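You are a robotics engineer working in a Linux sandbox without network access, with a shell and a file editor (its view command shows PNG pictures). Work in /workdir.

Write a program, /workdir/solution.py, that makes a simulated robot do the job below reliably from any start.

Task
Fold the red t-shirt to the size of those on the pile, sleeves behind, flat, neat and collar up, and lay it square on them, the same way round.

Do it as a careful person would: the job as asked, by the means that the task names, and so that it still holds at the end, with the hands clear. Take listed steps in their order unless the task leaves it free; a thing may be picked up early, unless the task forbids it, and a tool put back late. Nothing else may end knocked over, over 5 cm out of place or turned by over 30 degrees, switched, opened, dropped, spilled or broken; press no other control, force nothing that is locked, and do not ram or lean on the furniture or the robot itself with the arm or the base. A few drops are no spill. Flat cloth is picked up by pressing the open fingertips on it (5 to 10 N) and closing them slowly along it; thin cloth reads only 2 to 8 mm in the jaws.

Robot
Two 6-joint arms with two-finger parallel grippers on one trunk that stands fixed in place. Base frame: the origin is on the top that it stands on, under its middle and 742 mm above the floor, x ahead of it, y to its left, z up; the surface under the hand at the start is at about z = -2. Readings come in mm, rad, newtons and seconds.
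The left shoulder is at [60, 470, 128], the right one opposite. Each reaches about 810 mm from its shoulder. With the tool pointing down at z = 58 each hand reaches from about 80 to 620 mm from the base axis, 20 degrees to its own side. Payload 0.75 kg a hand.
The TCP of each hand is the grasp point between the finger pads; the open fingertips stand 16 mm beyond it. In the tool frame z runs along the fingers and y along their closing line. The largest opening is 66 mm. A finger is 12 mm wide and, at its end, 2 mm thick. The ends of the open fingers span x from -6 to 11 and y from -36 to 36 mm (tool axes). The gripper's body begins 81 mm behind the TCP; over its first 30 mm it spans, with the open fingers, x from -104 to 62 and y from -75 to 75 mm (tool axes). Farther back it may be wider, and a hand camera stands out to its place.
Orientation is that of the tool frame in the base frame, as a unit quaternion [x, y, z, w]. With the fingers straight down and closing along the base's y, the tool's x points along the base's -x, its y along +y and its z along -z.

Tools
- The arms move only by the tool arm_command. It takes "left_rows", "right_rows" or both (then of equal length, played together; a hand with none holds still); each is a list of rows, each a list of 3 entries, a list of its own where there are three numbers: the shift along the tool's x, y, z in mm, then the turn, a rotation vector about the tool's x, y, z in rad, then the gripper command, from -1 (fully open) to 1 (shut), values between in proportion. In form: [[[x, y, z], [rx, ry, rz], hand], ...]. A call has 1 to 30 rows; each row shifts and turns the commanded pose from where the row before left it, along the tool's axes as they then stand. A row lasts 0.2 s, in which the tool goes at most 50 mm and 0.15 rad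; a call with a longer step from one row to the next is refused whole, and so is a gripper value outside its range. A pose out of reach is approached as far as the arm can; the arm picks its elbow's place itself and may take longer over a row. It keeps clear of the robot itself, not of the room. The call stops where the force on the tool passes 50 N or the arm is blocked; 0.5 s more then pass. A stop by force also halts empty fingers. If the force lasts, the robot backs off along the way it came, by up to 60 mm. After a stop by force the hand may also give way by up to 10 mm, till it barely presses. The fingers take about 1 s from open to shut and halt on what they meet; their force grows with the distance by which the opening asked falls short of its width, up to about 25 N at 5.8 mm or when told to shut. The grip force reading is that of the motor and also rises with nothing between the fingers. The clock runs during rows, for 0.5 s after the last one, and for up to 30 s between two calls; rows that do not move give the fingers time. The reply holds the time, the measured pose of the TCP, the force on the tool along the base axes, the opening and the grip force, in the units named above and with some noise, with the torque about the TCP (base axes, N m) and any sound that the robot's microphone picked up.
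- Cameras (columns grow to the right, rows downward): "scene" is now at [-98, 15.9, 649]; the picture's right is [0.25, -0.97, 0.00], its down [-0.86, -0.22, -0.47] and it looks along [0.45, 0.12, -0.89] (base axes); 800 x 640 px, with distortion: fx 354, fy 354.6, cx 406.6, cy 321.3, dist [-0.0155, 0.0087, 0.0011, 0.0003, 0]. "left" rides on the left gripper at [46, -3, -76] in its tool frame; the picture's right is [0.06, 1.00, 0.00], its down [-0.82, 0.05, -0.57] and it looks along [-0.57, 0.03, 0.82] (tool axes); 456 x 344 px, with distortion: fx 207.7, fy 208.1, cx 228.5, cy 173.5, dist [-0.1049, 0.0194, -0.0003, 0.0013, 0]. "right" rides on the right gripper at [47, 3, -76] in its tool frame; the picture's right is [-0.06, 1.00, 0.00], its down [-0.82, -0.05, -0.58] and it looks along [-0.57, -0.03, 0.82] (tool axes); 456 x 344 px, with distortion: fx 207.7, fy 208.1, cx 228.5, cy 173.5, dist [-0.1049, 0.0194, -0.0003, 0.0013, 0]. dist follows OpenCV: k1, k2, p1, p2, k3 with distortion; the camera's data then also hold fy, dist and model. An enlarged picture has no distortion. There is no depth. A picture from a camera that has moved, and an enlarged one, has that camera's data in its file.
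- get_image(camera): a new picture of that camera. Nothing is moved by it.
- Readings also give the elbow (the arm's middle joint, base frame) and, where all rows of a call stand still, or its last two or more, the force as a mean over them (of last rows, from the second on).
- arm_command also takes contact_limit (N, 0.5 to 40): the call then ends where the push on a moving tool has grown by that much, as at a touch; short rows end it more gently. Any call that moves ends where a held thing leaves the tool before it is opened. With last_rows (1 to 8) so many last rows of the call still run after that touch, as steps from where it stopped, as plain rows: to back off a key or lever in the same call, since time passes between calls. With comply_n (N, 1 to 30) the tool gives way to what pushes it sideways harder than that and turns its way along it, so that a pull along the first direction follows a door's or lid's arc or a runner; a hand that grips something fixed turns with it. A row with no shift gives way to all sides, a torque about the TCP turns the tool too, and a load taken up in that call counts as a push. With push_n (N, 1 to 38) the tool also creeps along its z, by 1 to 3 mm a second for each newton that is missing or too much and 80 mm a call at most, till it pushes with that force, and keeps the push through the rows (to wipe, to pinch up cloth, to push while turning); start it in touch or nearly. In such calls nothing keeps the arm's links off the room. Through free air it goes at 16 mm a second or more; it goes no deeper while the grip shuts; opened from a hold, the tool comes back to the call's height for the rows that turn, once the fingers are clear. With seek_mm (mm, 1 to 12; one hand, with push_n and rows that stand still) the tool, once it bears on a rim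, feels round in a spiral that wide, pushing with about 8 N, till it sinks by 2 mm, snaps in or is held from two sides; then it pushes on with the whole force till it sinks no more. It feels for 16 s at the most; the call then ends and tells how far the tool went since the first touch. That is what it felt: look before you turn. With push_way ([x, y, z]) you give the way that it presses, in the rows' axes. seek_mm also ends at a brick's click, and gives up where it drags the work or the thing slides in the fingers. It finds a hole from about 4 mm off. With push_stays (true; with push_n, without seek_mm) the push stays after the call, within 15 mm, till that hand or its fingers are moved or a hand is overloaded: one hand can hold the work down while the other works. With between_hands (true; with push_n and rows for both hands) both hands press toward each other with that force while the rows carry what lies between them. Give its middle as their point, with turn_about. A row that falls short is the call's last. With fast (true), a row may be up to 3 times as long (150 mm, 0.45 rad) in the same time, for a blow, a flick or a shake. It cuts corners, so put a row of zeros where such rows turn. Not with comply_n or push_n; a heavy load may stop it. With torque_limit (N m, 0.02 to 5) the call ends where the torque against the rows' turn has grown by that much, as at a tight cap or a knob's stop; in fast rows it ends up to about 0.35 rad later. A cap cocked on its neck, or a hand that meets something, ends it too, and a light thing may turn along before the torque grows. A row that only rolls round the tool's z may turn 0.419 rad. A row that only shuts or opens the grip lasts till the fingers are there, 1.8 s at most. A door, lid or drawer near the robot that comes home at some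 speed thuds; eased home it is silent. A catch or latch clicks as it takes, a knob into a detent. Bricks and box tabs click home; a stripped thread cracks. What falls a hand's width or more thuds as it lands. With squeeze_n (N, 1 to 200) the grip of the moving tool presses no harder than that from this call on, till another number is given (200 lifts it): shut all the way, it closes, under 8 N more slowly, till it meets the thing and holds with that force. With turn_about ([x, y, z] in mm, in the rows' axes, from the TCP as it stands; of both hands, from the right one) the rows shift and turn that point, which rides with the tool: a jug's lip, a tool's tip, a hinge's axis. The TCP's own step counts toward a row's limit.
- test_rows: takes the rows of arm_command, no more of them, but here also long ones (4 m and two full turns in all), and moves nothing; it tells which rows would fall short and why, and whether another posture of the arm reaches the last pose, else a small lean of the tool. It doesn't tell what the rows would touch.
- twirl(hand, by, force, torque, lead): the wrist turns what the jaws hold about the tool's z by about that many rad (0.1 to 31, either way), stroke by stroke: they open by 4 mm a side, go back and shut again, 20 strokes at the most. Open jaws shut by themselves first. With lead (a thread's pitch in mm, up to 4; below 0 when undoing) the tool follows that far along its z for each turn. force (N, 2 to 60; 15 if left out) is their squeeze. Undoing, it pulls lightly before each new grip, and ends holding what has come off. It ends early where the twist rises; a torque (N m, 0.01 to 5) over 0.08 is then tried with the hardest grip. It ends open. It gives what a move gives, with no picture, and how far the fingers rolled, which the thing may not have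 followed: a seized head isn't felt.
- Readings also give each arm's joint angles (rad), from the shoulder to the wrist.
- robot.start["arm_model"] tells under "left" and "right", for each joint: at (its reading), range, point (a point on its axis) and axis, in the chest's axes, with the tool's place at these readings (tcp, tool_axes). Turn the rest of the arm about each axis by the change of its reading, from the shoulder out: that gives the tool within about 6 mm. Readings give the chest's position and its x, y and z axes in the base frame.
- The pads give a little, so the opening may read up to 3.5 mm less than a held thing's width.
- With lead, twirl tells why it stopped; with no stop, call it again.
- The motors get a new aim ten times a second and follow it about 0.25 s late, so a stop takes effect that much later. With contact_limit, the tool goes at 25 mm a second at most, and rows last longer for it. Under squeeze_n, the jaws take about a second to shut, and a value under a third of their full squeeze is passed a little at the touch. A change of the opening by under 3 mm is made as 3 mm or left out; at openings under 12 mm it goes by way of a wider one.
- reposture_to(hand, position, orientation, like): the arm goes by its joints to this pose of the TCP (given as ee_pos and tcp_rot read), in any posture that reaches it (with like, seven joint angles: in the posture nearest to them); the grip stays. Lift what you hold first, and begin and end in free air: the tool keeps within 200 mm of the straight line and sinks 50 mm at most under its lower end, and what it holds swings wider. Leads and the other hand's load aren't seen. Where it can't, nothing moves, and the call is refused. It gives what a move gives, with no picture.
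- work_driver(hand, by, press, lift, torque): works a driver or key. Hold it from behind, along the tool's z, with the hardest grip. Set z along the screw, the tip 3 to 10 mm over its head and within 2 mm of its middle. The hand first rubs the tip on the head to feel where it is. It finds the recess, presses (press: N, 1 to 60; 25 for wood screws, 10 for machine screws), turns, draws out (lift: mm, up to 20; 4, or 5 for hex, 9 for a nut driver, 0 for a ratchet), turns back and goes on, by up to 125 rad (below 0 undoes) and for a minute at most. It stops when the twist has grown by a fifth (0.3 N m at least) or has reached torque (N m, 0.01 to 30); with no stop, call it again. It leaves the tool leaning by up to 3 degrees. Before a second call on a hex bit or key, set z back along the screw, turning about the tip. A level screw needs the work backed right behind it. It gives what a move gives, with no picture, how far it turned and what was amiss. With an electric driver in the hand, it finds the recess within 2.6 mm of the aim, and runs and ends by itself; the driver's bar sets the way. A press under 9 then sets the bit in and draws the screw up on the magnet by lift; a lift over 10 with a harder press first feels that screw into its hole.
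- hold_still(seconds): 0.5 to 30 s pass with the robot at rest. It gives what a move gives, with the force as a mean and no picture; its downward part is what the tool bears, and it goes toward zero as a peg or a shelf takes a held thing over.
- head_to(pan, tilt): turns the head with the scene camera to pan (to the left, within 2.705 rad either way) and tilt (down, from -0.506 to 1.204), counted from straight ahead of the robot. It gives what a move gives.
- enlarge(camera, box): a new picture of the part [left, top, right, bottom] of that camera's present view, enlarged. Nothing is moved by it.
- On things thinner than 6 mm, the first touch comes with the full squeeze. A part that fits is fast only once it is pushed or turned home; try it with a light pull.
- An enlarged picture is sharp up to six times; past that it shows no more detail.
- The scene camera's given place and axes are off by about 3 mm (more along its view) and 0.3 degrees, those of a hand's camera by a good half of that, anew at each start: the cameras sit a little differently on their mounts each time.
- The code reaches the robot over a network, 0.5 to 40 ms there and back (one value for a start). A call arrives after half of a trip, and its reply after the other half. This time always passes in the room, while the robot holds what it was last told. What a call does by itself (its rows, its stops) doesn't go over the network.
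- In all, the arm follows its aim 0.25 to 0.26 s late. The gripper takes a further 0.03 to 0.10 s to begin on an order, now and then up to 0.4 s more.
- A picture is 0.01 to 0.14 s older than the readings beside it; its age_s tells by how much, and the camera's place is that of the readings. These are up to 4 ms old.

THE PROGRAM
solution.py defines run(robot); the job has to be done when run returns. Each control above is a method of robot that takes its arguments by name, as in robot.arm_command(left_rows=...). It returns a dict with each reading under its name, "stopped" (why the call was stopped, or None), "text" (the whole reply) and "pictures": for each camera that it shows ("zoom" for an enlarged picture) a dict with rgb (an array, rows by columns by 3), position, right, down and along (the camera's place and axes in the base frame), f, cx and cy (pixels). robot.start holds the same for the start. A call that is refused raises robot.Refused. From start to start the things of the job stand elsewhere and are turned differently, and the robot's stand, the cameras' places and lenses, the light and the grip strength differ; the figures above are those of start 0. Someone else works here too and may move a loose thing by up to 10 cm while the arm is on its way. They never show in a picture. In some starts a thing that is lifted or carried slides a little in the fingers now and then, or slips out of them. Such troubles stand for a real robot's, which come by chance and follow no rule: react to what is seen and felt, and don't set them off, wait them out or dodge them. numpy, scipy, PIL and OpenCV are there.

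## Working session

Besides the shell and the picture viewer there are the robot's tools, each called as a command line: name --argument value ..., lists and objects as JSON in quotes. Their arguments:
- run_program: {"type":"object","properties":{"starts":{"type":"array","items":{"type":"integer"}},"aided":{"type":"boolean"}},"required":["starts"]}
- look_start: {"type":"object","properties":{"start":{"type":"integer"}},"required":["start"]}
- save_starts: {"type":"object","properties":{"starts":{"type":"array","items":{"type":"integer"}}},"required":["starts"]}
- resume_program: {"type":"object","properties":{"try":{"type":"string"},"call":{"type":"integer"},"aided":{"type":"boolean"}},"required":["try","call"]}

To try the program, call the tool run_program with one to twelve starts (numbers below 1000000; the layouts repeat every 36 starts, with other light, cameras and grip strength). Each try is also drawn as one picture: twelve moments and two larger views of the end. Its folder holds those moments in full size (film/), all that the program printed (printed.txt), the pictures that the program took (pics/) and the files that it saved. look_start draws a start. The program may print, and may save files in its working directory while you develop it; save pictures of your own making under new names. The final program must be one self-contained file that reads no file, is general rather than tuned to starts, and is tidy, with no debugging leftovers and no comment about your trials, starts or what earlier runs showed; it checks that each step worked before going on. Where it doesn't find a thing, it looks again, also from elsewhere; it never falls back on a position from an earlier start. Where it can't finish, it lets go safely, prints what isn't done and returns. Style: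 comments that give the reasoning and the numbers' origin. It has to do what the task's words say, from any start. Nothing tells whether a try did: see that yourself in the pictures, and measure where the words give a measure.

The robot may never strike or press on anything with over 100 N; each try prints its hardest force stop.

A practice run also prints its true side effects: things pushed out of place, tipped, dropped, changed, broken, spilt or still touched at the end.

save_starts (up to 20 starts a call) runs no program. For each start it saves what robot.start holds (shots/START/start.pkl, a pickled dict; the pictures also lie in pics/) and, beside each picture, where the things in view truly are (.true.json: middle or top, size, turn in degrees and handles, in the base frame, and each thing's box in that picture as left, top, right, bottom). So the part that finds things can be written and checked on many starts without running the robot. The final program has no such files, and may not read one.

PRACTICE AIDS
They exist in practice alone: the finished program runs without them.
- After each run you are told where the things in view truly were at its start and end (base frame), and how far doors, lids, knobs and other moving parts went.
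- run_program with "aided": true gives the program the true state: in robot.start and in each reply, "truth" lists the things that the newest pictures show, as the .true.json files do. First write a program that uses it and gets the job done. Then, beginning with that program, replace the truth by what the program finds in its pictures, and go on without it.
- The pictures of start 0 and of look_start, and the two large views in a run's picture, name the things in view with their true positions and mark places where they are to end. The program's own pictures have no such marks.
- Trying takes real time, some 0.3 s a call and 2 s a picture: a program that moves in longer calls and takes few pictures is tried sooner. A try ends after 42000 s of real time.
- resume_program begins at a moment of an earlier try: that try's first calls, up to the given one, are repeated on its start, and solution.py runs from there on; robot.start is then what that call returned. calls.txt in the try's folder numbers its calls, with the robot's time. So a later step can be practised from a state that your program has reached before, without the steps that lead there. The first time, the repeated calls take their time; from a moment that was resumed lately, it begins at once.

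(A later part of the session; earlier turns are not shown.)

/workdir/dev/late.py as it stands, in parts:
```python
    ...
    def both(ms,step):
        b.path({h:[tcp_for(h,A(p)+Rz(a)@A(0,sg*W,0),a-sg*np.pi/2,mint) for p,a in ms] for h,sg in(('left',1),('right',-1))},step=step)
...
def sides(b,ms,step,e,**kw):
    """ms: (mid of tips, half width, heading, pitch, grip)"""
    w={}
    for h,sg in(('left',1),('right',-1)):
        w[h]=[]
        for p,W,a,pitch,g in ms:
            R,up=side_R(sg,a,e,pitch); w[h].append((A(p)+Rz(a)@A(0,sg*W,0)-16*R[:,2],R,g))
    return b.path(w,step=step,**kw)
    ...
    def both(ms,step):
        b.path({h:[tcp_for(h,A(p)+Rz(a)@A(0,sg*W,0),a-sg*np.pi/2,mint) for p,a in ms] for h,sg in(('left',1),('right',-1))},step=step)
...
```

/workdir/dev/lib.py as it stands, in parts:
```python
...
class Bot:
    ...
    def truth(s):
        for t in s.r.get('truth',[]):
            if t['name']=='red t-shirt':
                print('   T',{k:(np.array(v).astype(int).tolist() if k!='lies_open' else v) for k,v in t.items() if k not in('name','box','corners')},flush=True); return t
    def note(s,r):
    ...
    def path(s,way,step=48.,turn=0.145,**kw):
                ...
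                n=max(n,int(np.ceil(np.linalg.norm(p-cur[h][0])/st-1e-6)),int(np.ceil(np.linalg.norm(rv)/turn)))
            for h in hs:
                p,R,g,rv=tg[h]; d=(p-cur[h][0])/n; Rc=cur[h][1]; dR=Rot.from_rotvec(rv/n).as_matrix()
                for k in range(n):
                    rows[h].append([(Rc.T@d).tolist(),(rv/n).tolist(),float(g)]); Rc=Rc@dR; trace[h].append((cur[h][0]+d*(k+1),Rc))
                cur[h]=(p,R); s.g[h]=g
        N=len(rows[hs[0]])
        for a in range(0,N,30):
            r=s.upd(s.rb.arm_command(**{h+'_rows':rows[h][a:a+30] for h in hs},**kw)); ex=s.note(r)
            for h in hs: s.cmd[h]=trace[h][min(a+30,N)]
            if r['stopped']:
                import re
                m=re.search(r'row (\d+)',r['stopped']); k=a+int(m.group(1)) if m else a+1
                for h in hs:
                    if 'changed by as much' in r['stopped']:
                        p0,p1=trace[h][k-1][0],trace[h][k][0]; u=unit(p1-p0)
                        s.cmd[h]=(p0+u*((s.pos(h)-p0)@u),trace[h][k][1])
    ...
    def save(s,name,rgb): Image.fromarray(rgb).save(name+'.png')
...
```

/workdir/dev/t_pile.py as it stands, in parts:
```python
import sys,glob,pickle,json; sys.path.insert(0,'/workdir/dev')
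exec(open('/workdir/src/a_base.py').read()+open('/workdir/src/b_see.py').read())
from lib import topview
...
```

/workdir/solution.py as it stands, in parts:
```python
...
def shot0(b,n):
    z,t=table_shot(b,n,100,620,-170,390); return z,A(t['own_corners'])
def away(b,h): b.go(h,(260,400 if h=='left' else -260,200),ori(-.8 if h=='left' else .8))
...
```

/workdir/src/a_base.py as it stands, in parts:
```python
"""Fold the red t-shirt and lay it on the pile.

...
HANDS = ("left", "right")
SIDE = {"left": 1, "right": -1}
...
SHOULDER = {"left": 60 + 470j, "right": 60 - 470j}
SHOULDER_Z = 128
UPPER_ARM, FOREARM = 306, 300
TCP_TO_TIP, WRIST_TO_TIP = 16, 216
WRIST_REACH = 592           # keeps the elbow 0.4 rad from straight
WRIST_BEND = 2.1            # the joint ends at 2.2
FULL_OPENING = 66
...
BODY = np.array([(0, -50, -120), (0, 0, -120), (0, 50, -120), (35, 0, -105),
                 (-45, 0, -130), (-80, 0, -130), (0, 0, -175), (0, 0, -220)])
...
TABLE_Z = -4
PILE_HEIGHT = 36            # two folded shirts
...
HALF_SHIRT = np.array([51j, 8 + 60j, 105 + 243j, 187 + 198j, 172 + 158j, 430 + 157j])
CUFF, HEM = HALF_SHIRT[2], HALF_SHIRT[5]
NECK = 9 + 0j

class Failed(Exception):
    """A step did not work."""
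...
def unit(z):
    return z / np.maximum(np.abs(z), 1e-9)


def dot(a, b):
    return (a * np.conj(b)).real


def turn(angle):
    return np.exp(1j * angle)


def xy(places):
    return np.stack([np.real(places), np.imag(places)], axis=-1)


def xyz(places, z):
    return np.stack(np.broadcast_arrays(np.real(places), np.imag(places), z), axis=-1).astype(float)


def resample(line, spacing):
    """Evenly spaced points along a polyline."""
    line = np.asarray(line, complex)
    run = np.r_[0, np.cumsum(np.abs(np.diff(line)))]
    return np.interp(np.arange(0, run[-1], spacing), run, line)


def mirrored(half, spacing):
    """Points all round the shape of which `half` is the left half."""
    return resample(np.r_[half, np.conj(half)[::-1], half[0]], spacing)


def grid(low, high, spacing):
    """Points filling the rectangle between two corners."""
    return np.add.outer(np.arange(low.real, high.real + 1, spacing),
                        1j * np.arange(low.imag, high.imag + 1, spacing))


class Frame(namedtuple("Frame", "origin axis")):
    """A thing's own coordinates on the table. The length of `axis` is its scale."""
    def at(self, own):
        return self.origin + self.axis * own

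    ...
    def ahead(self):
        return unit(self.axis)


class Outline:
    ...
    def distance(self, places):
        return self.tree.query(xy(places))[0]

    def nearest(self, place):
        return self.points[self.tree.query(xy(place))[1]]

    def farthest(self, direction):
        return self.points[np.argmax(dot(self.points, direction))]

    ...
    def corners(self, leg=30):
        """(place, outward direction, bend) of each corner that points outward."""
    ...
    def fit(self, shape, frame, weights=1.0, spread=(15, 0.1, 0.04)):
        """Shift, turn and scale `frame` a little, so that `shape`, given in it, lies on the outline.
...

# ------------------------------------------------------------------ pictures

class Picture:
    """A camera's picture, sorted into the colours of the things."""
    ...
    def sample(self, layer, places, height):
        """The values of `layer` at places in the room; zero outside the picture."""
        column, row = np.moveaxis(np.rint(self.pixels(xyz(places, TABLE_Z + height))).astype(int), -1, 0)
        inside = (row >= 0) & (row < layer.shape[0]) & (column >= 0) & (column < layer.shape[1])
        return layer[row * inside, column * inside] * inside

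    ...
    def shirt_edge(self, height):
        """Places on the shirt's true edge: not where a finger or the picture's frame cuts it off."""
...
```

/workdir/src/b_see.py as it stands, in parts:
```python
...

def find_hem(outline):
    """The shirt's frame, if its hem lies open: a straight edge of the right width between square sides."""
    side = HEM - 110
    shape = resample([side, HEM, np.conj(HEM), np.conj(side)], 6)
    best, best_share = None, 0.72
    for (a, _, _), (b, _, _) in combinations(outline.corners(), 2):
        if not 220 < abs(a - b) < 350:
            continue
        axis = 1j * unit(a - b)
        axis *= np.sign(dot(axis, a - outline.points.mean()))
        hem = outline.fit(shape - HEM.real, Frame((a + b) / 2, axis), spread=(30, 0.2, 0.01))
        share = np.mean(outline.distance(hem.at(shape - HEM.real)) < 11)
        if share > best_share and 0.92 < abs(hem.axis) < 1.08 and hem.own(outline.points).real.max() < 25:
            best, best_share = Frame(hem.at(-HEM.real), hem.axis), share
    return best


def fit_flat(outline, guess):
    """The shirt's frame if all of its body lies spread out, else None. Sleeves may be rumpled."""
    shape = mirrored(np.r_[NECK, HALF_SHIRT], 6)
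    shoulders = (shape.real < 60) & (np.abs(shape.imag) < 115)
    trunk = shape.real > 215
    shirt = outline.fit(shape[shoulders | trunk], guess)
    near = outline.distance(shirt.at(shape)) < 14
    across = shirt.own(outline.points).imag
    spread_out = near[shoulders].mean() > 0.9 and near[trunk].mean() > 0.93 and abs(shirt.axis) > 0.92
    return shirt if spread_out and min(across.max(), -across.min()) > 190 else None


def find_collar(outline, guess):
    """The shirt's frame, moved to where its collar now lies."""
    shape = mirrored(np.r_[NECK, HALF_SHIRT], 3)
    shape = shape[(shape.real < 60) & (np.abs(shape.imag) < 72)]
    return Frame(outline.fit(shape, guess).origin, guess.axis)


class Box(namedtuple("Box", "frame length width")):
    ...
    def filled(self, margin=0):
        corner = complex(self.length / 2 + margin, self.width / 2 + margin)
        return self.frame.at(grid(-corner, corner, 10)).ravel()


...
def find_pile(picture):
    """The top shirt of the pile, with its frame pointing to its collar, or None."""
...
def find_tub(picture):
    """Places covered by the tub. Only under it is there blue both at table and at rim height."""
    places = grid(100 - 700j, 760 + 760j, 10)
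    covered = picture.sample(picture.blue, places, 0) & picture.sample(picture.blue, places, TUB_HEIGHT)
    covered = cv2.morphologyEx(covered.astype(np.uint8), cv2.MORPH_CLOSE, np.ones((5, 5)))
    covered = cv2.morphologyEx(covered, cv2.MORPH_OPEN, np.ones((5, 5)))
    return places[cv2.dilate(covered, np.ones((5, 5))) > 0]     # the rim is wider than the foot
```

View /workdir/v/m.png

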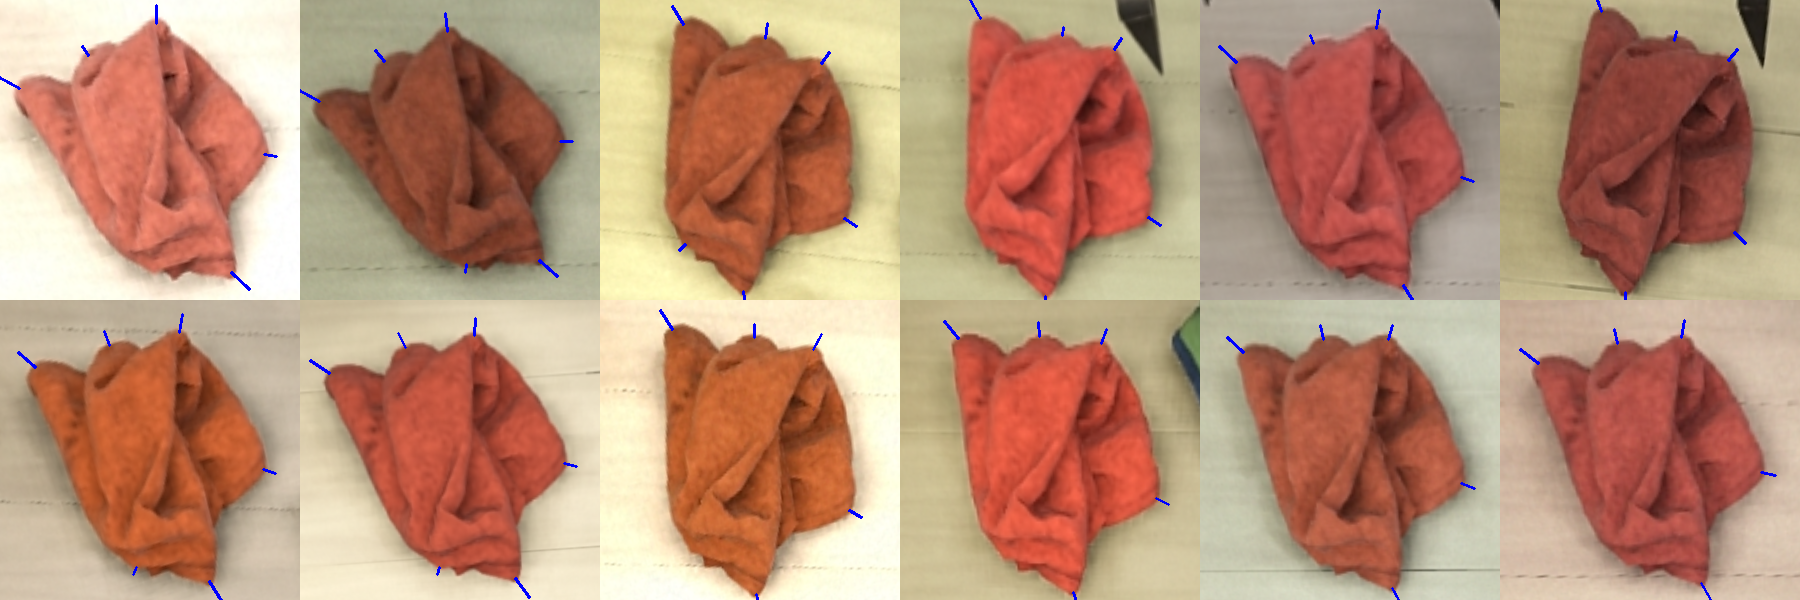

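```bash
cd /workdir && python3 - <<'E'
s=open('/workdir/src/a_base.py').read()
s=s.replace('''    def nearest(self, place):
        return self.points[self.tree.query(xy(place))[1]]
''','''    def covers(self, places):
        nearest = self.tree.query(xy(places))[1]
        return dot(places - self.points[nearest], self.normals[nearest]) < 0
''')
open('/workdir/src/a_base.py','w').write(s)
s=open('/workdir/src/b_see.py').read()
a=s.index('def find_hem'); b=s.index('def fit_flat')
s=s[:a]+'''def find_hem(outline):
    """The shirt's frame, if its hem lies open: a straight edge of the right width between square sides."""
    if outline.area < 0.55 * SHIRT_AREA:
        return None
    corner = 1j * HEM.imag
    shape = resample([corner - 110, corner, -corner, -corner - 110], 6)
    band = grid(-110 - 240j, 60 + 240j, 6)
    wanted = (band.real < 0) & (np.abs(band.imag) < HEM.imag)
    best, best_overlap = None, 0.89
    for (a, _, _), (b, _, _) in combinations(outline.corners(), 2):
        if 220 < abs(a - b) < 350:
            axis = 1j * unit(a - b)
            axis *= 1 if dot(axis, a - outline.points.mean()) > 0 else -1
            hem = outline.fit(shape, Frame((a + b) / 2, axis), spread=(30, 0.2, 0.005))
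            covered = outline.covers(hem.at(band))
            overlap = (covered & wanted).sum() / (covered | wanted).sum()
            if overlap > best_overlap and 0.93 < abs(hem.axis) < 1.07:
                best, best_overlap = Frame(hem.at(-HEM.real), hem.axis), overlap
    return best


'''+s[b:]
open('/workdir/src/b_see.py','w').write(s)
E
sed -i 's/^NECK = 9 + 0j$/NECK = 9 + 0j\nSHIRT_AREA = 142000/' src/a_base.py
python3 dev/t_pile.py | tail -24
cat > src/c_arms.py <<'E'


# ------------------------------------------------------------------ poses of the hands

def orientation(facing, lean=0.0, toward=1):
    """Fingers down, the tool's -x along `facing`, then the fingertips leaned `toward` a direction."""
    upright = np.array([[-facing.real, -facing.imag, 0], [-facing.imag, facing.real, 0], [0, 0, -1]])
    return Rotation.from_rotvec(xyz(-1j * toward * lean, 0)).as_matrix() @ upright


class Pose(namedtuple("Pose", "place z rot opening")):
    """Where the fingertips are, how the tool is turned and how far it is open."""

    def moved(self, by=0, up=0, **changes):
        return self._replace(place=self.place + by, z=self.z + up, **changes)

    def withdrawn(self, distance):
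        x, y, z = -distance * self.rot[:, 2]
        return self.moved(complex(x, y), z)

    def point(self, in_tool):
        return xyz(self.place, self.z) + np.asarray(in_tool) @ self.rot.T

    @property
    def facing(self):
        return unit(complex(self.rot[1, 1] - self.rot[0, 0], -self.rot[1, 0] - self.rot[0, 1]))

    @property
    def lean(self):
        return np.arccos(np.clip(-self.rot[2, 2], -1, 1))


def reachable(hand, pose):
    wrist = pose.point((0, 0, -WRIST_TO_TIP)) - xyz(SHOULDER[hand], SHOULDER_Z)
    span, out = np.linalg.norm(wrist), complex(*wrist[:2])
    if not (150 < span < WRIST_REACH and abs(out) > 70):
        return False
    at_wrist = np.arccos((FOREARM ** 2 + span ** 2 - UPPER_ARM ** 2) / (2 * FOREARM * span))
    rise = np.arctan2(wrist[2], abs(out)) - at_wrist
    forearm = xyz(unit(out) * np.cos(rise), np.sin(rise))
    return forearm @ pose.rot[:, 2] > np.cos(WRIST_BEND)


def carrying(hand, place, z, facing, least_lean=0.0, opening=0):
    """The pose at a place, leaning away from the shoulder no more than the reach asks for."""
    for lean in np.arange(least_lean, 1.9, 0.03):
        pose = Pose(place, z, orientation(facing, lean, unit(place - SHOULDER[hand])), opening)
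        if reachable(hand, pose):
            return pose
    raise Failed(f"the {hand} hand does not reach far enough")


# A pinch on the cloth's edge: one finger on the cloth and one, `outward` of it, on the table, so that
# all layers come between them. `slack` is how far the closing line may be turned from `outward`.
Grip = namedtuple("Grip", "place outward opening slack")


def pinching(hand, grip):
    """(cost, pose) for each way to make a pinch. Both fingertips stay level, so that both bear."""
    away = unit(grip.place - SHOULDER[hand])
    ways = []
    for twist, lean in product(np.linspace(-1, 1, 7) * grip.slack, np.arange(0, 1.01, 0.05)):
        facing = 1j * grip.outward * turn(twist)
        facing *= 1 if dot(facing, away) > 0 else -1
        # The fingers' ends span x from -6 to 11; leaning, they bear on the corner at 11.
        bearing = 2.5 + 6 * min(1, lean / 0.3)
        pose = Pose(grip.place + bearing * facing, TABLE_Z, orientation(facing, lean, facing), grip.opening)
        body = pose.point(BODY)
        clear = np.hypot(body[:, 0] + 15, body[:, 1]).min() > 75 and body[:, 0].max() < FAR_LIMIT - 30
        if clear and reachable(hand, pose) and reachable(hand, pose.moved(up=45)):
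            ways.append((lean + 0.7 * abs(twist), pose))
    return ways


def apart(poses):
    left, right = (pose.point(BODY) for pose in poses)
    return np.linalg.norm(left[:, None] - right, axis=2).min() > 90


def plan_pinch(grips):
    """The most upright poses for one or two pinches that keep the hands apart, or None."""
    ways = product(*(pinching(hand, grip) for hand, grip in grips.items()))
    for way in sorted(ways, key=lambda way: sum(cost ** 2 for cost, _ in way)):
        poses = [pose for _, pose in way]
        if len(poses) == 1 or apart(poses):
            return dict(zip(grips, poses))
    return None


# ------------------------------------------------------------------ moving

class Arms:
    """Turns way points into rows. Rows count from the commanded pose, so that is kept here as `aim`."""

    def __init__(self, robot):
        self.robot = robot
        self.readings = robot.hold_still(seconds=0.5)
        self.aim = {hand: self.read(hand) for hand in HANDS}

    def read(self, hand):
        rot = Rotation.from_quat(self.readings[hand + "_tcp_rot"]).as_matrix()
        x, y, z = np.array(self.readings[hand + "_ee_pos"]) + TCP_TO_TIP * rot[:, 2]
        return Pose(complex(x, y), z, rot, min(self.readings[hand + "_opening"], FULL_OPENING))

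    def holds(self, hand):
        """Empty jaws read 0; one ply of the shirt reads about 1 mm."""
        return self.aim[hand].opening == 0 and self.read(hand).opening > 0.6

    def move(self, ways, step=46, **options):
        """Go through each hand's list of poses, both hands in step. Returns the hand that touched, if any."""
        tracks = {hand: [self.aim[hand]] for hand in ways}
        legs = list(zip(*ways.values()))
        for goals, stride in zip(legs, np.broadcast_to(step, len(legs))):
            starts = [track[-1] for track in tracks.values()]
            turns = [Rotation.from_matrix(a.rot.T @ b.rot).as_rotvec() for a, b in zip(starts, goals)]
            longest = max(np.hypot(abs(b.place - a.place), b.z - a.z) for a, b in zip(starts, goals))
            count = int(np.ceil(max(1, longest / stride, np.linalg.norm(turns, axis=1).max() / 0.147)))
            for track, a, b, spin in zip(tracks.values(), starts, goals, turns):
                track += [Pose(a.place + part * (b.place - a.place), a.z + part * (b.z - a.z),
                               a.rot @ Rotation.from_rotvec(part * spin).as_matrix(), b.opening)
                          for part in np.arange(1, count + 1) / count]
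        for first in range(0, len(next(iter(tracks.values()))) - 1, 30):
            touched = self.play({hand: track[first:first + 31] for hand, track in tracks.items()}, options)
            if touched:
                return touched
        return None

    def play(self, tracks, options):
        rows = {hand + "_rows": [self.row(a, b) for a, b in zip(track, track[1:])] for hand, track in tracks.items()}
        self.readings = self.robot.arm_command(**rows, **options)
        stopped = self.readings["stopped"] or ""
        touch = re.search(r"row (\d+) \((\w+) hand\).*as much as was asked", stopped)
        for hand, track in tracks.items():
            if touch:       # the command now lies on that row's line, as far as the tool got
                a, b = track[int(touch[1]) - 1], track[int(touch[1])]
                line = xyz(b.place - a.place, b.z - a.z)
                got = xyz(self.read(hand).place - b.place, self.read(hand).z - b.z) @ line / max(line @ line, 1e-6)
                self.aim[hand] = b.moved(got * (b.place - a.place), got * (b.z - a.z))
            elif stopped:
                self.aim[hand] = self.read(hand)._replace(opening=track[1].opening)
            else:
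                self.aim[hand] = track[-1]
        if stopped and not touch:
            raise Failed(stopped)
        return touch[2] if touch else None

    @staticmethod
    def row(a, b):
        tcp = (0, 0, -TCP_TO_TIP)
        return [(a.rot.T @ (b.point(tcp) - a.point(tcp))).tolist(),
                Rotation.from_matrix(a.rot.T @ b.rot).as_rotvec().tolist(),
                float(np.clip(1 - 2 * b.opening / FULL_OPENING, -1, 1))]

    def touch_down(self, hands, surface=TABLE_Z):
        """Lower the hands till they touch. Joint friction also sets off the stop, so high ones don't count."""
        hands = list(hands)
        for _ in range(10):
            touched = self.move({hand: [self.aim[hand]._replace(z=surface - 20)] for hand in hands},
                                step=5, contact_limit=5)
            if touched and self.read(touched).z < surface + 14 + 11 * np.sin(self.aim[touched].lean):
                hands.remove(touched)
            if not touched or not hands:
                return
        raise Failed("something is in the way of the fingers")

    def pressed(self, hand):
        """The aim that makes a touching hand press with 5 to 10 N.

        The soft arm gives with the square of its reach, and a little outward too.
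        """
        out = self.aim[hand].place - SHOULDER[hand]
        depth = 2.5 + 1.1 * (abs(out) / 200) ** 2
        return self.aim[hand].moved(-0.4 * depth * unit(out))._replace(z=self.read(hand).z - depth)
E
cat > src/d_job.py <<'E'


# ------------------------------------------------------------------ room on the table

FAR_LIMIT = 615             # the room's wall may stand just beyond this x
ROBOT_FEET = np.concatenate([grid(-50 - 50j, 50 + 50j, 10).ravel(),         # the camera's mast
                             grid(-100 + 360j, 170 + 600j, 10).ravel(),     # the arms' base plates
                             grid(-100 - 600j, 170 - 360j, 10).ravel()])


def crowding(obstacles, places, margin=25):
    """How badly `places` come within `margin` of the obstacles (a cKDTree)."""
    gap = obstacles.query(xy(places), distance_upper_bound=margin)[0]
    return np.sum((1 - np.minimum(gap, margin) / margin) ** 2)


def choose_workplace(obstacles):
    """Where to lay the flat shirt: clear of everything, with the hem in easy reach of both hands."""
    shape = mirrored(HALF_SHIRT, 10)

    def cost(frame):
        stretch = max(abs(frame.at(HEM.real + 50j * SIDE[hand]) - SHOULDER[hand]) for hand in HANDS)
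        too_far = max(0, frame.at(shape).real.max() + 85 - FAR_LIMIT)
        return (30 * crowding(obstacles, frame.at(shape), 30) + max(stretch, 640) + 2 * too_far
                + 60 * abs(np.angle(frame.axis)))

    return min((Frame(origin, turn(angle)) for origin in grid(70 + 0j, 100 + 240j, 10).ravel()
                for angle in np.arange(-0.35, 0.06, 0.05)), key=cost)


def choose_landing(obstacles, span):
    """Where to end a lay of the half-open shirt: the frame between two hands `span` apart."""
    shape = mirrored(np.array([35 + 1j * (span / 2 + 45), -50 + 1j * (span / 2 + 45), -130 + 200j, -320 + 170j]), 10)

    def cost(frame):
        return (30 * crowding(obstacles, frame.at(shape), 35) + abs(frame.origin.real - 480)
                + 0.3 * abs(frame.origin.imag - 60) + 150 * abs(np.angle(frame.axis)))

    return min((Frame(origin, turn(angle)) for origin in grid(420 - 40j, 500 + 200j, 10).ravel()
                for angle in np.arange(-0.3, 0.31, 0.1)), key=cost)


# ------------------------------------------------------------------ the job

GAZES = [(0.15, 0.95), (-0.35, 0.95), (0.6, 0.95), (0.0, 1.2)]      # the first takes in the whole top
HANG_Z = 470                # the shirt, 430 long, hangs free from here
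MOST_LAYS = 10


class Job:
    def __init__(self, robot):
        self.robot = robot
        self.arms = Arms(robot)
        self.gaze = None
        self.laid_at = []       # where the hands last let go of the hanging shirt

    # ---- looking

    def picture(self, camera):
        return Picture(self.robot.get_image(camera=camera)["pictures"][camera])

    def close_up(self, overview, places, height):
        pixels = overview.pixels(xyz(places, TABLE_Z + height))
        size = overview.red.shape[::-1]
        box = np.r_[np.maximum(pixels.min(axis=0) - 20, 0), np.minimum(pixels.max(axis=0) + 20, size)]
        return Picture(self.robot.enlarge(camera="scene", box=box.astype(int).tolist())["pictures"]["zoom"])

    def search(self, name, find):
        """Look round till `find` finds its thing in a picture. Returns both."""
        for gaze in GAZES:
            if gaze != self.gaze:
                self.robot.head_to(pan=gaze[0], tilt=gaze[1])
                self.gaze = gaze
            picture = self.picture("scene")
            found = find(picture)
            if found is not None:
                return picture, found
        raise Failed(f"{name} is nowhere to be seen")

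    def see_shirt(self, height=3):
        """The shirt's outline, taking its edge to lie `height` above the table, and the picture it is from."""
        overview, rough = self.search("the red t-shirt", lambda picture: picture.shirt(height))
        picture = self.close_up(overview, rough.points, height)
        return picture.shirt(height) or rough, picture

    def see_pile(self):
        overview, rough = self.search("the pile", find_pile)
        return find_pile(self.close_up(overview, rough.filled(30), PILE_HEIGHT)) or rough

    def survey(self):
        """Note what stands on the table."""
        self.park()
        picture, pile = self.search("the pile", find_pile)
        self.obstacles = cKDTree(xy(np.r_[pile.filled(12), find_tub(picture), ROBOT_FEET]))

    def park(self, hands=HANDS, aside=470):
        """Take the hands out of the camera's view of the table."""
        ways = {}
        for hand in hands:
            now, place = self.arms.aim[hand], complex(250, SIDE[hand] * aside)
            ways[hand] = [carrying(hand, place, 230, easy_facing(hand, place, now.facing), 0, now.opening)]
        self.arms.move(ways)

    # ---- pinching

    def sight(self, hand, grip, outline, floor):
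        """How far the grip's place lies, for this hand, from where the scene camera saw it; None if unseen.

        The hand's readings and the scene camera are each up to 1 cm off, but the hand's own camera
        is true to its fingers. So the edge that it sees is matched to the outline.
        """
        edge = self.picture(hand).shirt_edge(floor - TABLE_Z + outline.height) - grip.place
        edge = np.unique(np.round(edge[np.abs(edge) < 100] / 2) * 2)
        weights = np.exp(-(np.abs(edge) / 55) ** 2)
        if weights.sum() < 8:
            return None
        match = outline.fit(edge, Frame(grip.place, 1), weights, spread=(12, 0.05, 0.04))
        agreeing = np.average(outline.distance(match.at(edge)) < 6 + outline.height / 3, weights=weights)
        return match.own(grip.place) if agreeing > 0.5 and abs(match.own(grip.place)) < 35 else None

    def pinch(self, grips, outline):
        """Pinch the shirt's edge with one hand or both."""
        arms, poses = self.arms, plan_pinch(grips)
        if poses is None:
            raise Failed("the shirt's edge is out of reach")
        hover = 27 + outline.height
        arms.move({hand: [pose.moved(up=hover).withdrawn(70), pose.moved(up=hover)] for hand, pose in poses.items()})
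        shifts = {hand: self.sight(hand, grip, outline, TABLE_Z) for hand, grip in grips.items()}
        if None in shifts.values():
            raise Failed("the shirt no longer lies as it was seen")
        empty = list(grips)
        for deeper in (0, 4, 8):
            goals = {hand: poses[hand].moved(shifts[hand] - deeper * grips[hand].outward, hover - 10,
                                             opening=grips[hand].opening + 2 * deeper) for hand in empty}
            arms.move({hand: [goal] for hand, goal in goals.items()})
            arms.touch_down(empty)
            arms.move({hand: [arms.pressed(hand).moved(up=-deeper / 3)] for hand in empty})
            self.correct({hand: goal.place - shifts[hand] for hand, goal in goals.items()}, grips, outline, shifts)
            arms.move({hand: [arms.aim[hand].moved(opening=0)] for hand in empty}, squeeze_n=24)
            empty = [hand for hand in empty if not arms.holds(hand)]
            if not empty:
                return shifts
            arms.move({hand: [goals[hand].moved(opening=0), goals[hand]] for hand in empty})
        raise Failed("the fingers did not get hold of the cloth")

    def correct(self, wanted, grips, outline, shifts):
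        """With the fingertips down their height is certain: look again, and set them down anew if they are off."""
        arms = self.arms
        for _ in range(2):
            ways = {}
            for hand, place in wanted.items():
                now, aim = arms.read(hand), arms.aim[hand]
                shift = self.sight(hand, grips[hand], outline, now.z - 11 * np.sin(now.lean) - outline.height / 3)
                shifts[hand] = shifts[hand] if shift is None else shift
                error = place + shifts[hand] - now.place
                own = error / grips[hand].outward
                if abs(own.real) > 4 or abs(own.imag) > 6:
                    lifted = aim._replace(z=now.z + 20 + outline.height)
                    ways[hand] = [lifted, lifted.moved(error), aim.moved(error)]
            if not ways:
                return
            arms.move(ways, step=[46, 10, 14])
            wanted = {hand: wanted[hand] for hand in ways}

    def release(self, hands, wipe=0, opening=26):
        """Open, stroke the pinched edge flat in the direction `wipe`, and draw back."""
        ways = {}
        for hand in hands:
            opened = self.arms.aim[hand].moved(opening=opening)
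            ways[hand] = [opened, opened.moved(wipe), opened.moved(wipe).withdrawn(80)]
        self.arms.move(ways, step=[20, 14, 40])

    def let_go(self):
        """After a mishap: lower what is still held, trailing it so that it stays spread, and clear the hands."""
        arms = self.arms
        holding = [hand for hand in HANDS if arms.holds(hand)]
        empty = [hand for hand in HANDS if hand not in holding]
        if empty:
            self.release(empty)
            self.park(empty)
        if holding:
            middle = np.mean([arms.aim[hand].place for hand in holding])
            high = min(arms.aim[hand].z for hand in holding) > 150
            shift = choose_landing(self.obstacles, 300).origin - 30 - middle if high else 0
            arms.move({hand: [carrying(hand, arms.aim[hand].place + part * shift, z,
                                       easy_facing(hand, arms.aim[hand].place + shift, arms.aim[hand].facing))
                              for part, z in ((0.4, arms.aim[hand].z), (1, TABLE_Z + 35))] for hand in holding})
            self.release(holding)
            self.park(holding)

    # ---- spreading the shirt out

    def spread(self):
        """Lift the shirt and lay it down till it lies flat and face down at the workplace. Returns its frame."""
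        workplace = choose_workplace(self.obstacles)
        for _ in range(MOST_LAYS):
            outline, picture = self.see_shirt()
            hem = find_hem(outline)
            shirt = hem and fit_flat(outline, hem)
            if shirt and abs(shirt.origin - workplace.origin) < 60 and dot(shirt.ahead, workplace.ahead) > 0.97:
                return shirt
            try:
                if hem:
                    self.lay_by_hem(outline, hem, workplace)
                else:
                    self.lay_by_corners(picture.shirt(7) or outline)
            except Failed as trouble:
                print("Starting over:", trouble)
                self.let_go()
        raise Failed("the shirt would not lie flat")

    def lay_by_corners(self, outline):
        """Two corners far apart are mostly cuffs or hem corners; hanging from them, the shirt falls open."""
        def worth(pair):
            (a, _, bend_a), (b, _, bend_b) = pair
            again = len(self.laid_at) and all(np.abs(self.laid_at - corner).min() < 70 for corner in (a, b))
            return abs(a - b) + 40 * (min(bend_a, 1.6) + min(bend_b, 1.6)) - 300 * again

        free = [corner for corner in outline.corners() if not crowding(self.obstacles, corner[0], 12)]
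        for pair in sorted(combinations(free, 2), key=worth, reverse=True):
            pair = sorted(pair, key=lambda corner: -corner[0].imag)
            grips = {hand: Grip(place - 12 * out, out, 42, 0.7) for hand, (place, out, _) in zip(HANDS, pair)}
            if plan_pinch(grips):
                break
        else:
            raise Failed("no two corners of the shirt are in reach")
        self.pinch(grips, outline)
        hanger = Hanger(self.arms, choose_landing(self.obstacles, 400))
        above = Frame(250 + 1j * hanger.end.origin.imag, 1)
        hanger.lift(above)
        for _ in range(5):
            slack = self.slack()
            if slack < 4 or hanger.span >= 470:
                break
            hanger.span = min(hanger.span + min(slack, 110), 470)
            hanger.go([(above, HANG_Z)], step=25)
        hanger.lay(choose_landing(self.obstacles, hanger.span), 16)
        self.laid_at = np.array([self.arms.aim[hand].place for hand in HANDS])
        self.release(HANDS, opening=36)
        self.park()

    def slack(self):
        """How much longer the sagging top edge of the hanging shirt is than the way between the hands."""
        left, right = (self.arms.read(hand) for hand in HANDS)
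        span, parts, drops = abs(right.place - left.place), np.linspace(0.15, 0.85, 15), np.arange(0, 220, 3)
        picture = self.picture("scene")
        places = left.place + parts * (right.place - left.place)
        cloth = picture.sample(picture.red | picture.yellow, places[:, None], (left.z + right.z) / 2 - TABLE_Z - drops)
        sag = drops[cloth.argmax(axis=1)]
        return np.sort(np.hypot(parts * span, sag) + np.hypot((1 - parts) * span, sag))[-2] - span

    def lay_by_hem(self, outline, hem, workplace):
        """Hanging from its hem corners the shirt is a plain sheet; laid away from the robot, it stays one."""
        grips = {}
        for hand in HANDS:
            across = 1j * SIDE[hand] * hem.ahead
            side = outline.edge(hem.at(HEM.real - 22 + 1j * SIDE[hand] * HEM.imag), across)
            grips[hand] = Grip(outline.edge(side - 15 * across, hem.ahead) - 5 * hem.ahead, hem.ahead, 30, 0.45)
        self.pinch(grips, outline)
        self.laid_at = []
        # The hem comes to lie some 35 mm beyond the fingertips.
        end = Frame(workplace.at(HEM.real * abs(hem.axis) - 35), workplace.axis)
        hanger = Hanger(self.arms, end)
        hanger.span += 4
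        hanger.lift(Frame(workplace.at(100), workplace.axis))
        hanger.lay(end, 4)
        self.release(HANDS, wipe=14 * end.ahead, opening=32)
        self.park()

    # ---- folding

    def fold(self, ends, rise, end_height):
        """Carry what the hands hold over an arc to `ends`. The cloth creases about half way."""
        ways = {}
        for hand, end in ends.items():
            start = self.arms.aim[hand]
            way = end - start.place
            ways[hand] = []
            for angle in np.linspace(0, np.pi, 8)[1:]:
                part = (1 - np.cos(angle)) / 2
                # Flatter than a half circle, so that the flap never pulls on the part that is to stay.
                height = rise * abs(way) * np.sin(angle) + 10 + part * (end_height - 10)
                ways[hand].append(carrying(hand, start.place + part * way, TABLE_Z + height, start.facing,
                                           0.6 if len(ends) == 2 else 0))
        self.arms.move(ways, step=30)

    def fold_sides(self, shirt):
        """Fold both sides and sleeves onto the back, which leaves a strip as wide as the pile."""
        for hand in HANDS[::-1]:
            outline, _ = self.see_shirt()
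            across = 1j * SIDE[hand] * shirt.ahead
            corner = outline.farthest(shirt.ahead + 0.8 * across)
            place = outline.edge(corner - 22 * shirt.ahead, across) - 5 * across
            self.pinch({hand: Grip(place, across, 30, 0.3)}, outline)
            self.fold({hand: self.arms.aim[hand].place - self.hem_carry * across - 4 * shirt.ahead}, 0.3, 11)
            self.release([hand])
            self.park([hand], 470 if hand == "left" else 300)
        for hand in HANDS[::-1]:
            outline, _ = self.see_shirt()
            shirt = find_collar(outline, shirt)
            across = 1j * SIDE[hand] * shirt.ahead
            outward = unit(across + 0.36 * shirt.ahead)
            corner = outline.farthest(across - 0.1 * shirt.ahead)
            place = outline.edge(corner + 14 * shirt.ahead, outward) - 5 * outward
            shift = self.pinch({hand: Grip(place, outward, 30, 0.3)}, outline)[hand]
            carry = 2 * (dot(place - shirt.origin, across) - self.crease)
            self.fold({hand: self.arms.aim[hand].place - carry * across - 18 * shirt.ahead}, 0.36, 18)
            self.release([hand])
            self.park([hand], 470 if hand == "left" else 300)
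        return shirt

    hem_carry, crease = 150, 98

    def end_grips(self, outline, ahead, inset, bite, opening):
        """A grip for each hand near the two corners of the outline's end that lies `ahead`."""
        end = dot(outline.farthest(ahead), ahead)
        last = outline.points[dot(outline.points, ahead) > end - 50]
        grips = {}
        for hand in HANDS:
            across = 1j * SIDE[hand] * ahead
            near = end * ahead + (dot(last, across).max() - inset) * across
            grips[hand] = Grip(outline.edge(near, ahead) - bite * ahead, ahead, opening, 0.4)
        return grips

    def fold_hem(self, shirt):
        """Fold the strip in half, hem to shoulders."""
        outline, _ = self.see_shirt(6)
        shirt = find_collar(outline, shirt)
        grips = self.end_grips(outline, shirt.ahead, 22, 6, 34)
        self.pinch(grips, outline)
        way = shirt.at(50) - np.mean([grip.place for grip in grips.values()])
        self.fold({hand: self.arms.aim[hand].place + way for hand in HANDS}, 0.36, 24)
        self.release(HANDS, wipe=-25 * shirt.ahead)
        self.park()
        return shirt


def easy_facing(hand, place, facing):
    """`facing`, or the nearest to it that keeps the wrist's roll well within its range."""
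    away = unit(place - SHOULDER[hand])
    return away * turn(np.clip(np.angle(facing / away), -1.35, 1.35))


class Hanger:
    """Both hands carrying the cloth by two corners, as one rigid bar. `end` is where they will let go."""

    def __init__(self, arms, end, least_lean=0.0):
        self.arms, self.end, self.least_lean = arms, end, least_lean
        left, right = (arms.read(hand).place for hand in HANDS)
        self.span = abs(left - right)
        self.start = Frame((left + right) / 2, -1j * unit(left - right))
        self.facing = {}
        for hand in HANDS:
            facing = arms.aim[hand].facing / self.start.axis * end.axis
            self.facing[hand] = easy_facing(hand, self.place(hand, end), facing) / end.axis

    def place(self, hand, frame):
        return frame.at(0.5j * SIDE[hand] * self.span)

    def go(self, stations, step=46):
        self.arms.move({hand: [carrying(hand, self.place(hand, frame), z, self.facing[hand] * frame.axis, self.least_lean)
                               for frame, z in stations] for hand in HANDS}, step=step)
        if not all(self.arms.holds(hand) for hand in HANDS):
            raise Failed("the cloth slipped out of the fingers")

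    def lift(self, above):
        """Straight up at first, so that nothing is dragged; then up to the full height."""
        aim = self.arms.aim
        self.arms.move({hand: [carrying(hand, aim[hand].place, z, aim[hand].facing) for z in (60, 140)]
                        for hand in HANDS})
        half_way = Frame((self.start.origin + above.origin) / 2, unit(self.start.axis + above.axis))
        self.go([(half_way, 320), (above, HANG_Z)])

    def lay(self, end, end_height):
        """Go forward as fast as down: the cloth then lays itself out under the hands without sliding."""
        run = min(420, (end.origin.real - 70) / end.ahead.real)
        slope = [(Frame(end.at(-back), end.axis), back + 10) for back in np.linspace(run, 20, 6)]
        self.go(slope + [(end, TABLE_Z + end_height)])


def run(robot):
    job = Job(robot)
    job.survey()
    shirt = job.spread()
    shirt = job.fold_sides(shirt)
    job.see_shirt()
E
cat > src/z_dev.py <<'E'


# ================= DEV ONLY =================
import os, sys, time, pickle, traceback
from PIL import Image
START = int(os.getcwd().split('start')[-1]) if 'start' in os.getcwd() else -1
T0 = time.time(); D = {'n': 0, 'truth': [], 'raw': None, 'view': None, 'h': 0}
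def c2(z): return f"({z.real:.0f},{z.imag:.0f})"
class Spy:
    def __init__(s, rb): s.rb = rb; s.start = rb.start; s.Refused = rb.Refused; s.calls = 0
    def __getattr__(s, name):
        f = getattr(s.rb, name)
        def g(**kw):
            r = f(**kw); s.calls += 1
            if r.get('pictures'):
                D['raw'] = list(r['pictures'].values())[0]
                if kw.get('camera') == 'scene': D['truth'] = r.get('truth') or []
            if name == 'arm_command':
                st = [x.name for x in traceback.extract_stack()[:-1] if x.name not in ('move', 'play', 'g', 'w')][-2:]
                hs = [h for h in HANDS if h + '_rows' in kw]
                ex = [l[:150] for l in r['text'].split('\n') if 'reach' in l or 'sound' in l or 'short' in l]
                sp = (r['stopped'] or '').replace('the force on the tool changed by as much as was asked', 'touch').split(';')[0]
                print(f"#{s.calls} [{time.time()-T0:.0f} {r['time']:.1f}] {'/'.join(st)} n{len(kw[hs[0]+'_rows'])}", *[f"| {h[0]} {np.round(np.array(r[h+'_ee_pos'])+16*Rotation.from_quat(r[h+'_tcp_rot']).as_matrix()[:,2]).astype(int)} F{np.round(r[h+'_contact_force']).astype(int)} o{r[h+'_opening']}" for h in hs], sp, ex or '')
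            return r
        return g
def topv(raw, x0, x1, y0, y1, z, s=1.):
    p = Picture(raw); X, Y = np.meshgrid(np.arange(x1, x0, -s), np.arange(y1, y0, -s), indexing='ij')
    P = (np.stack([X, Y, np.full(X.shape, z)], -1) - p.position) @ p.axes.T; x, y = P[..., 0] / P[..., 2], P[..., 1] / P[..., 2]
    r2 = x * x + y * y; k = 1 + p.distortion[0] * r2 + p.distortion[1] * r2 * r2
    return cv2.remap(raw['rgb'], (p.lens[0, 0] * x * k + p.lens[0, 2]).astype(np.float32), (p.lens[1, 1] * y * k + p.lens[1, 2]).astype(np.float32), cv2.INTER_LINEAR)
def wrap(cls, name):
    def deco(fn):
        old = getattr(cls, name)
        def w(*a, **k): return fn(old, *a, **k)
        setattr(cls, name, w); return fn
    return deco
def red_truth(): return next((t for t in D['truth'] if t['name'] == 'red t-shirt'), None)
@wrap(Job, 'see_shirt')
def _(old, s, height=3):
    o, p = old(s, height); D['n'] += 1; t = red_truth(); n = f"t{D['n']:02d}"
    pickle.dump((D['raw'], t, D['truth']), open(n + '.pkl', 'wb'))
    lo = complex(o.points.real.min(), o.points.imag.min()); hi = complex(o.points.real.max(), o.points.imag.max()); m = (lo + hi) / 2
    R = 300 if max((hi - lo).real, (hi - lo).imag) > 310 else 175; sc = R / 250
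    x1, y1 = m.real + R, m.imag + R; tv = topv(D['raw'], x1 - 2 * R + .01, x1, y1 - 2 * R + .01, y1, TABLE_Z + height, sc).copy()
    P = lambda z: (int((y1 - z.imag) / sc), int((x1 - z.real) / sc))
    for x in range(0, 700, 100): cv2.putText(tv, f'-{x}', (0, P(x + 0j)[1] + 4), 0, .4, (0, 160, 255))
    for y in range(-700, 700, 100): cv2.putText(tv, f'|{y}', (P(y * 1j)[0] - 2, 495), 0, .4, (0, 160, 255))
    if t and 'own_corners' in t:
        for i, c in enumerate(t['own_corners'] + [t['neck']]): q = P(complex(*c[:2])); cv2.circle(tv, q, 3, (0, 0, 255), -1); cv2.putText(tv, str(i), q, 0, .5, (0, 0, 255))
    D['view'] = (n, tv, P); Image.fromarray(tv).save(n + '.png')
    print('LOOK', n, f'call {s.robot.calls} area {o.area/1000:.0f}', t and {k: (np.array(v).astype(int).tolist() if k != 'lies_open' else v) for k, v in t.items() if k not in ('name', 'box', 'corners')})
    return o, p
@wrap(Job, 'pinch')
def _(old, s, grips, outline, *a, **k):
    n, tv, P = D['view']; poses = plan_pinch(grips)
    for h, g in grips.items():
        cv2.line(tv, P(g.place - g.outward * g.opening / 2), P(g.place + g.outward * g.opening / 2), (0, 255, 0) if h == 'left' else (0, 255, 255), 2)
        print('PINCH', h, c2(g.place), f'out {np.degrees(np.angle(g.outward)):.0f}', poses and f'facing {np.degrees(np.angle(poses[h].facing)):.0f} lean {poses[h].lean:.2f}')
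    Image.fromarray(tv).save(n + '.png')
    return old(s, grips, outline, *a, **k)
@wrap(Job, 'sight')
def _(old, s, hand, grip, outline, floor):
    r = old(s, hand, grip, outline, floor); D['h'] += 1; now = s.arms.read(hand)
    print('  sight', hand, f"h{D['h']:02d}", r is not None and c2(r), f'floor {floor:.0f}')
    x1, y1 = grip.place.real + 75, grip.place.imag + 75; tv = topv(D['raw'], x1 - 149.9, x1, y1 - 149.9, y1, floor + outline.height, .6).copy()
    P = lambda z: (int((y1 - z.imag) / .6), int((x1 - z.real) / .6))
    for q in outline.points + (r or 0): cv2.circle(tv, P(q), 1, (0, 0, 255) if r is not None else (255, 0, 255), -1)
    cv2.circle(tv, P(grip.place + (r or 0)), 3, (0, 255, 0), -1); cv2.circle(tv, P(now.place), 3, (255, 255, 0), -1)
    Image.fromarray(tv).save(f"h{D['h']:02d}.png"); return r
@wrap(Job, 'slack')
def _(old, s):
    r = old(s); print(f"  slack {r:.0f} span {abs(s.arms.read('left').place-s.arms.read('right').place):.0f}"); return r
_run = run
def run(robot):
    sys.stdout = open('log.txt', 'w', buffering=1)
    try: (globals().get('experiment') or _run)(Spy(robot))
    except Exception: traceback.print_exc(file=sys.stdout)
E
cat > mk.sh <<'E'
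#!/bin/bash
# mk.sh [exp file] : dev build ; mk.sh final : clean build
cd /workdir
if [ "$1" = final ]; then cat src/[a-y]_*.py > solution.py; else cat src/[a-y]_*.py src/z_dev.py $1 > solution.py; fi
python3 -m py_compile solution.py && wc -l solution.py
E
chmod +x mk.sh; ./mk.sh
```

```text
runs/005_start0/t1.pkl 52 None None
runs/009_start0/t1.pkl 49 None None
runs/009_start11/t1.pkl 91 (np.complex128(645+116j), np.complex128(-0.98+0.2j)) None
runs/009_start19/t1.pkl 75 None None
runs/009_start29/t1.pkl 93 None None
runs/009_start6/t1.pkl 89 (np.complex128(3+130j), np.complex128(0.99+0.12j)) None
runs/009_start7/t1.pkl 101 (np.complex128(574+123j), np.complex128(-1+0.04j)) None
runs/010_start11/t1.pkl 125 (np.complex128(108+140j), np.complex128(1-0.03j)) None
runs/012_start1/t1.pkl 45 None None
runs/012_start10/t1.pkl 73 None None
runs/012_start10/t2.pkl 67 None None
runs/012_start12/t1.pkl 64 None None
runs/012_start13/t1.pkl 49 None None
runs/012_start15/t1.pkl 38 None None
runs/012_start16/t1.pkl 81 (np.complex128(201-169j), np.complex128(0.55+0.83j)) None
runs/012_start16/t2.pkl 115 (np.complex128(121+100j), np.complex128(1-0.02j)) None
runs/012_start2/t1.pkl 57 None None
runs/012_start3/t1.pkl 103 (np.complex128(641+124j), np.complex128(-1+0.07j)) None
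runs/012_start3/t2.pkl 42 None None
runs/012_start4/t1.pkl 51 None None
runs/012_start5/t1.pkl 49 None None
runs/012_start8/t1.pkl 104 (np.complex128(635+121j), np.complex128(-1+0.07j)) None
runs/012_start8/t2.pkl 143 (np.complex128(149+112j), np.complex128(1-0.02j)) Frame(origin=np.complex128(147.74460334004837+112.01355306168976j), axis=np.complex128(1.000931866887351-0.025989912060180986j))
runs/012_start9/t1.pkl 44 None None
962 solution.py
```

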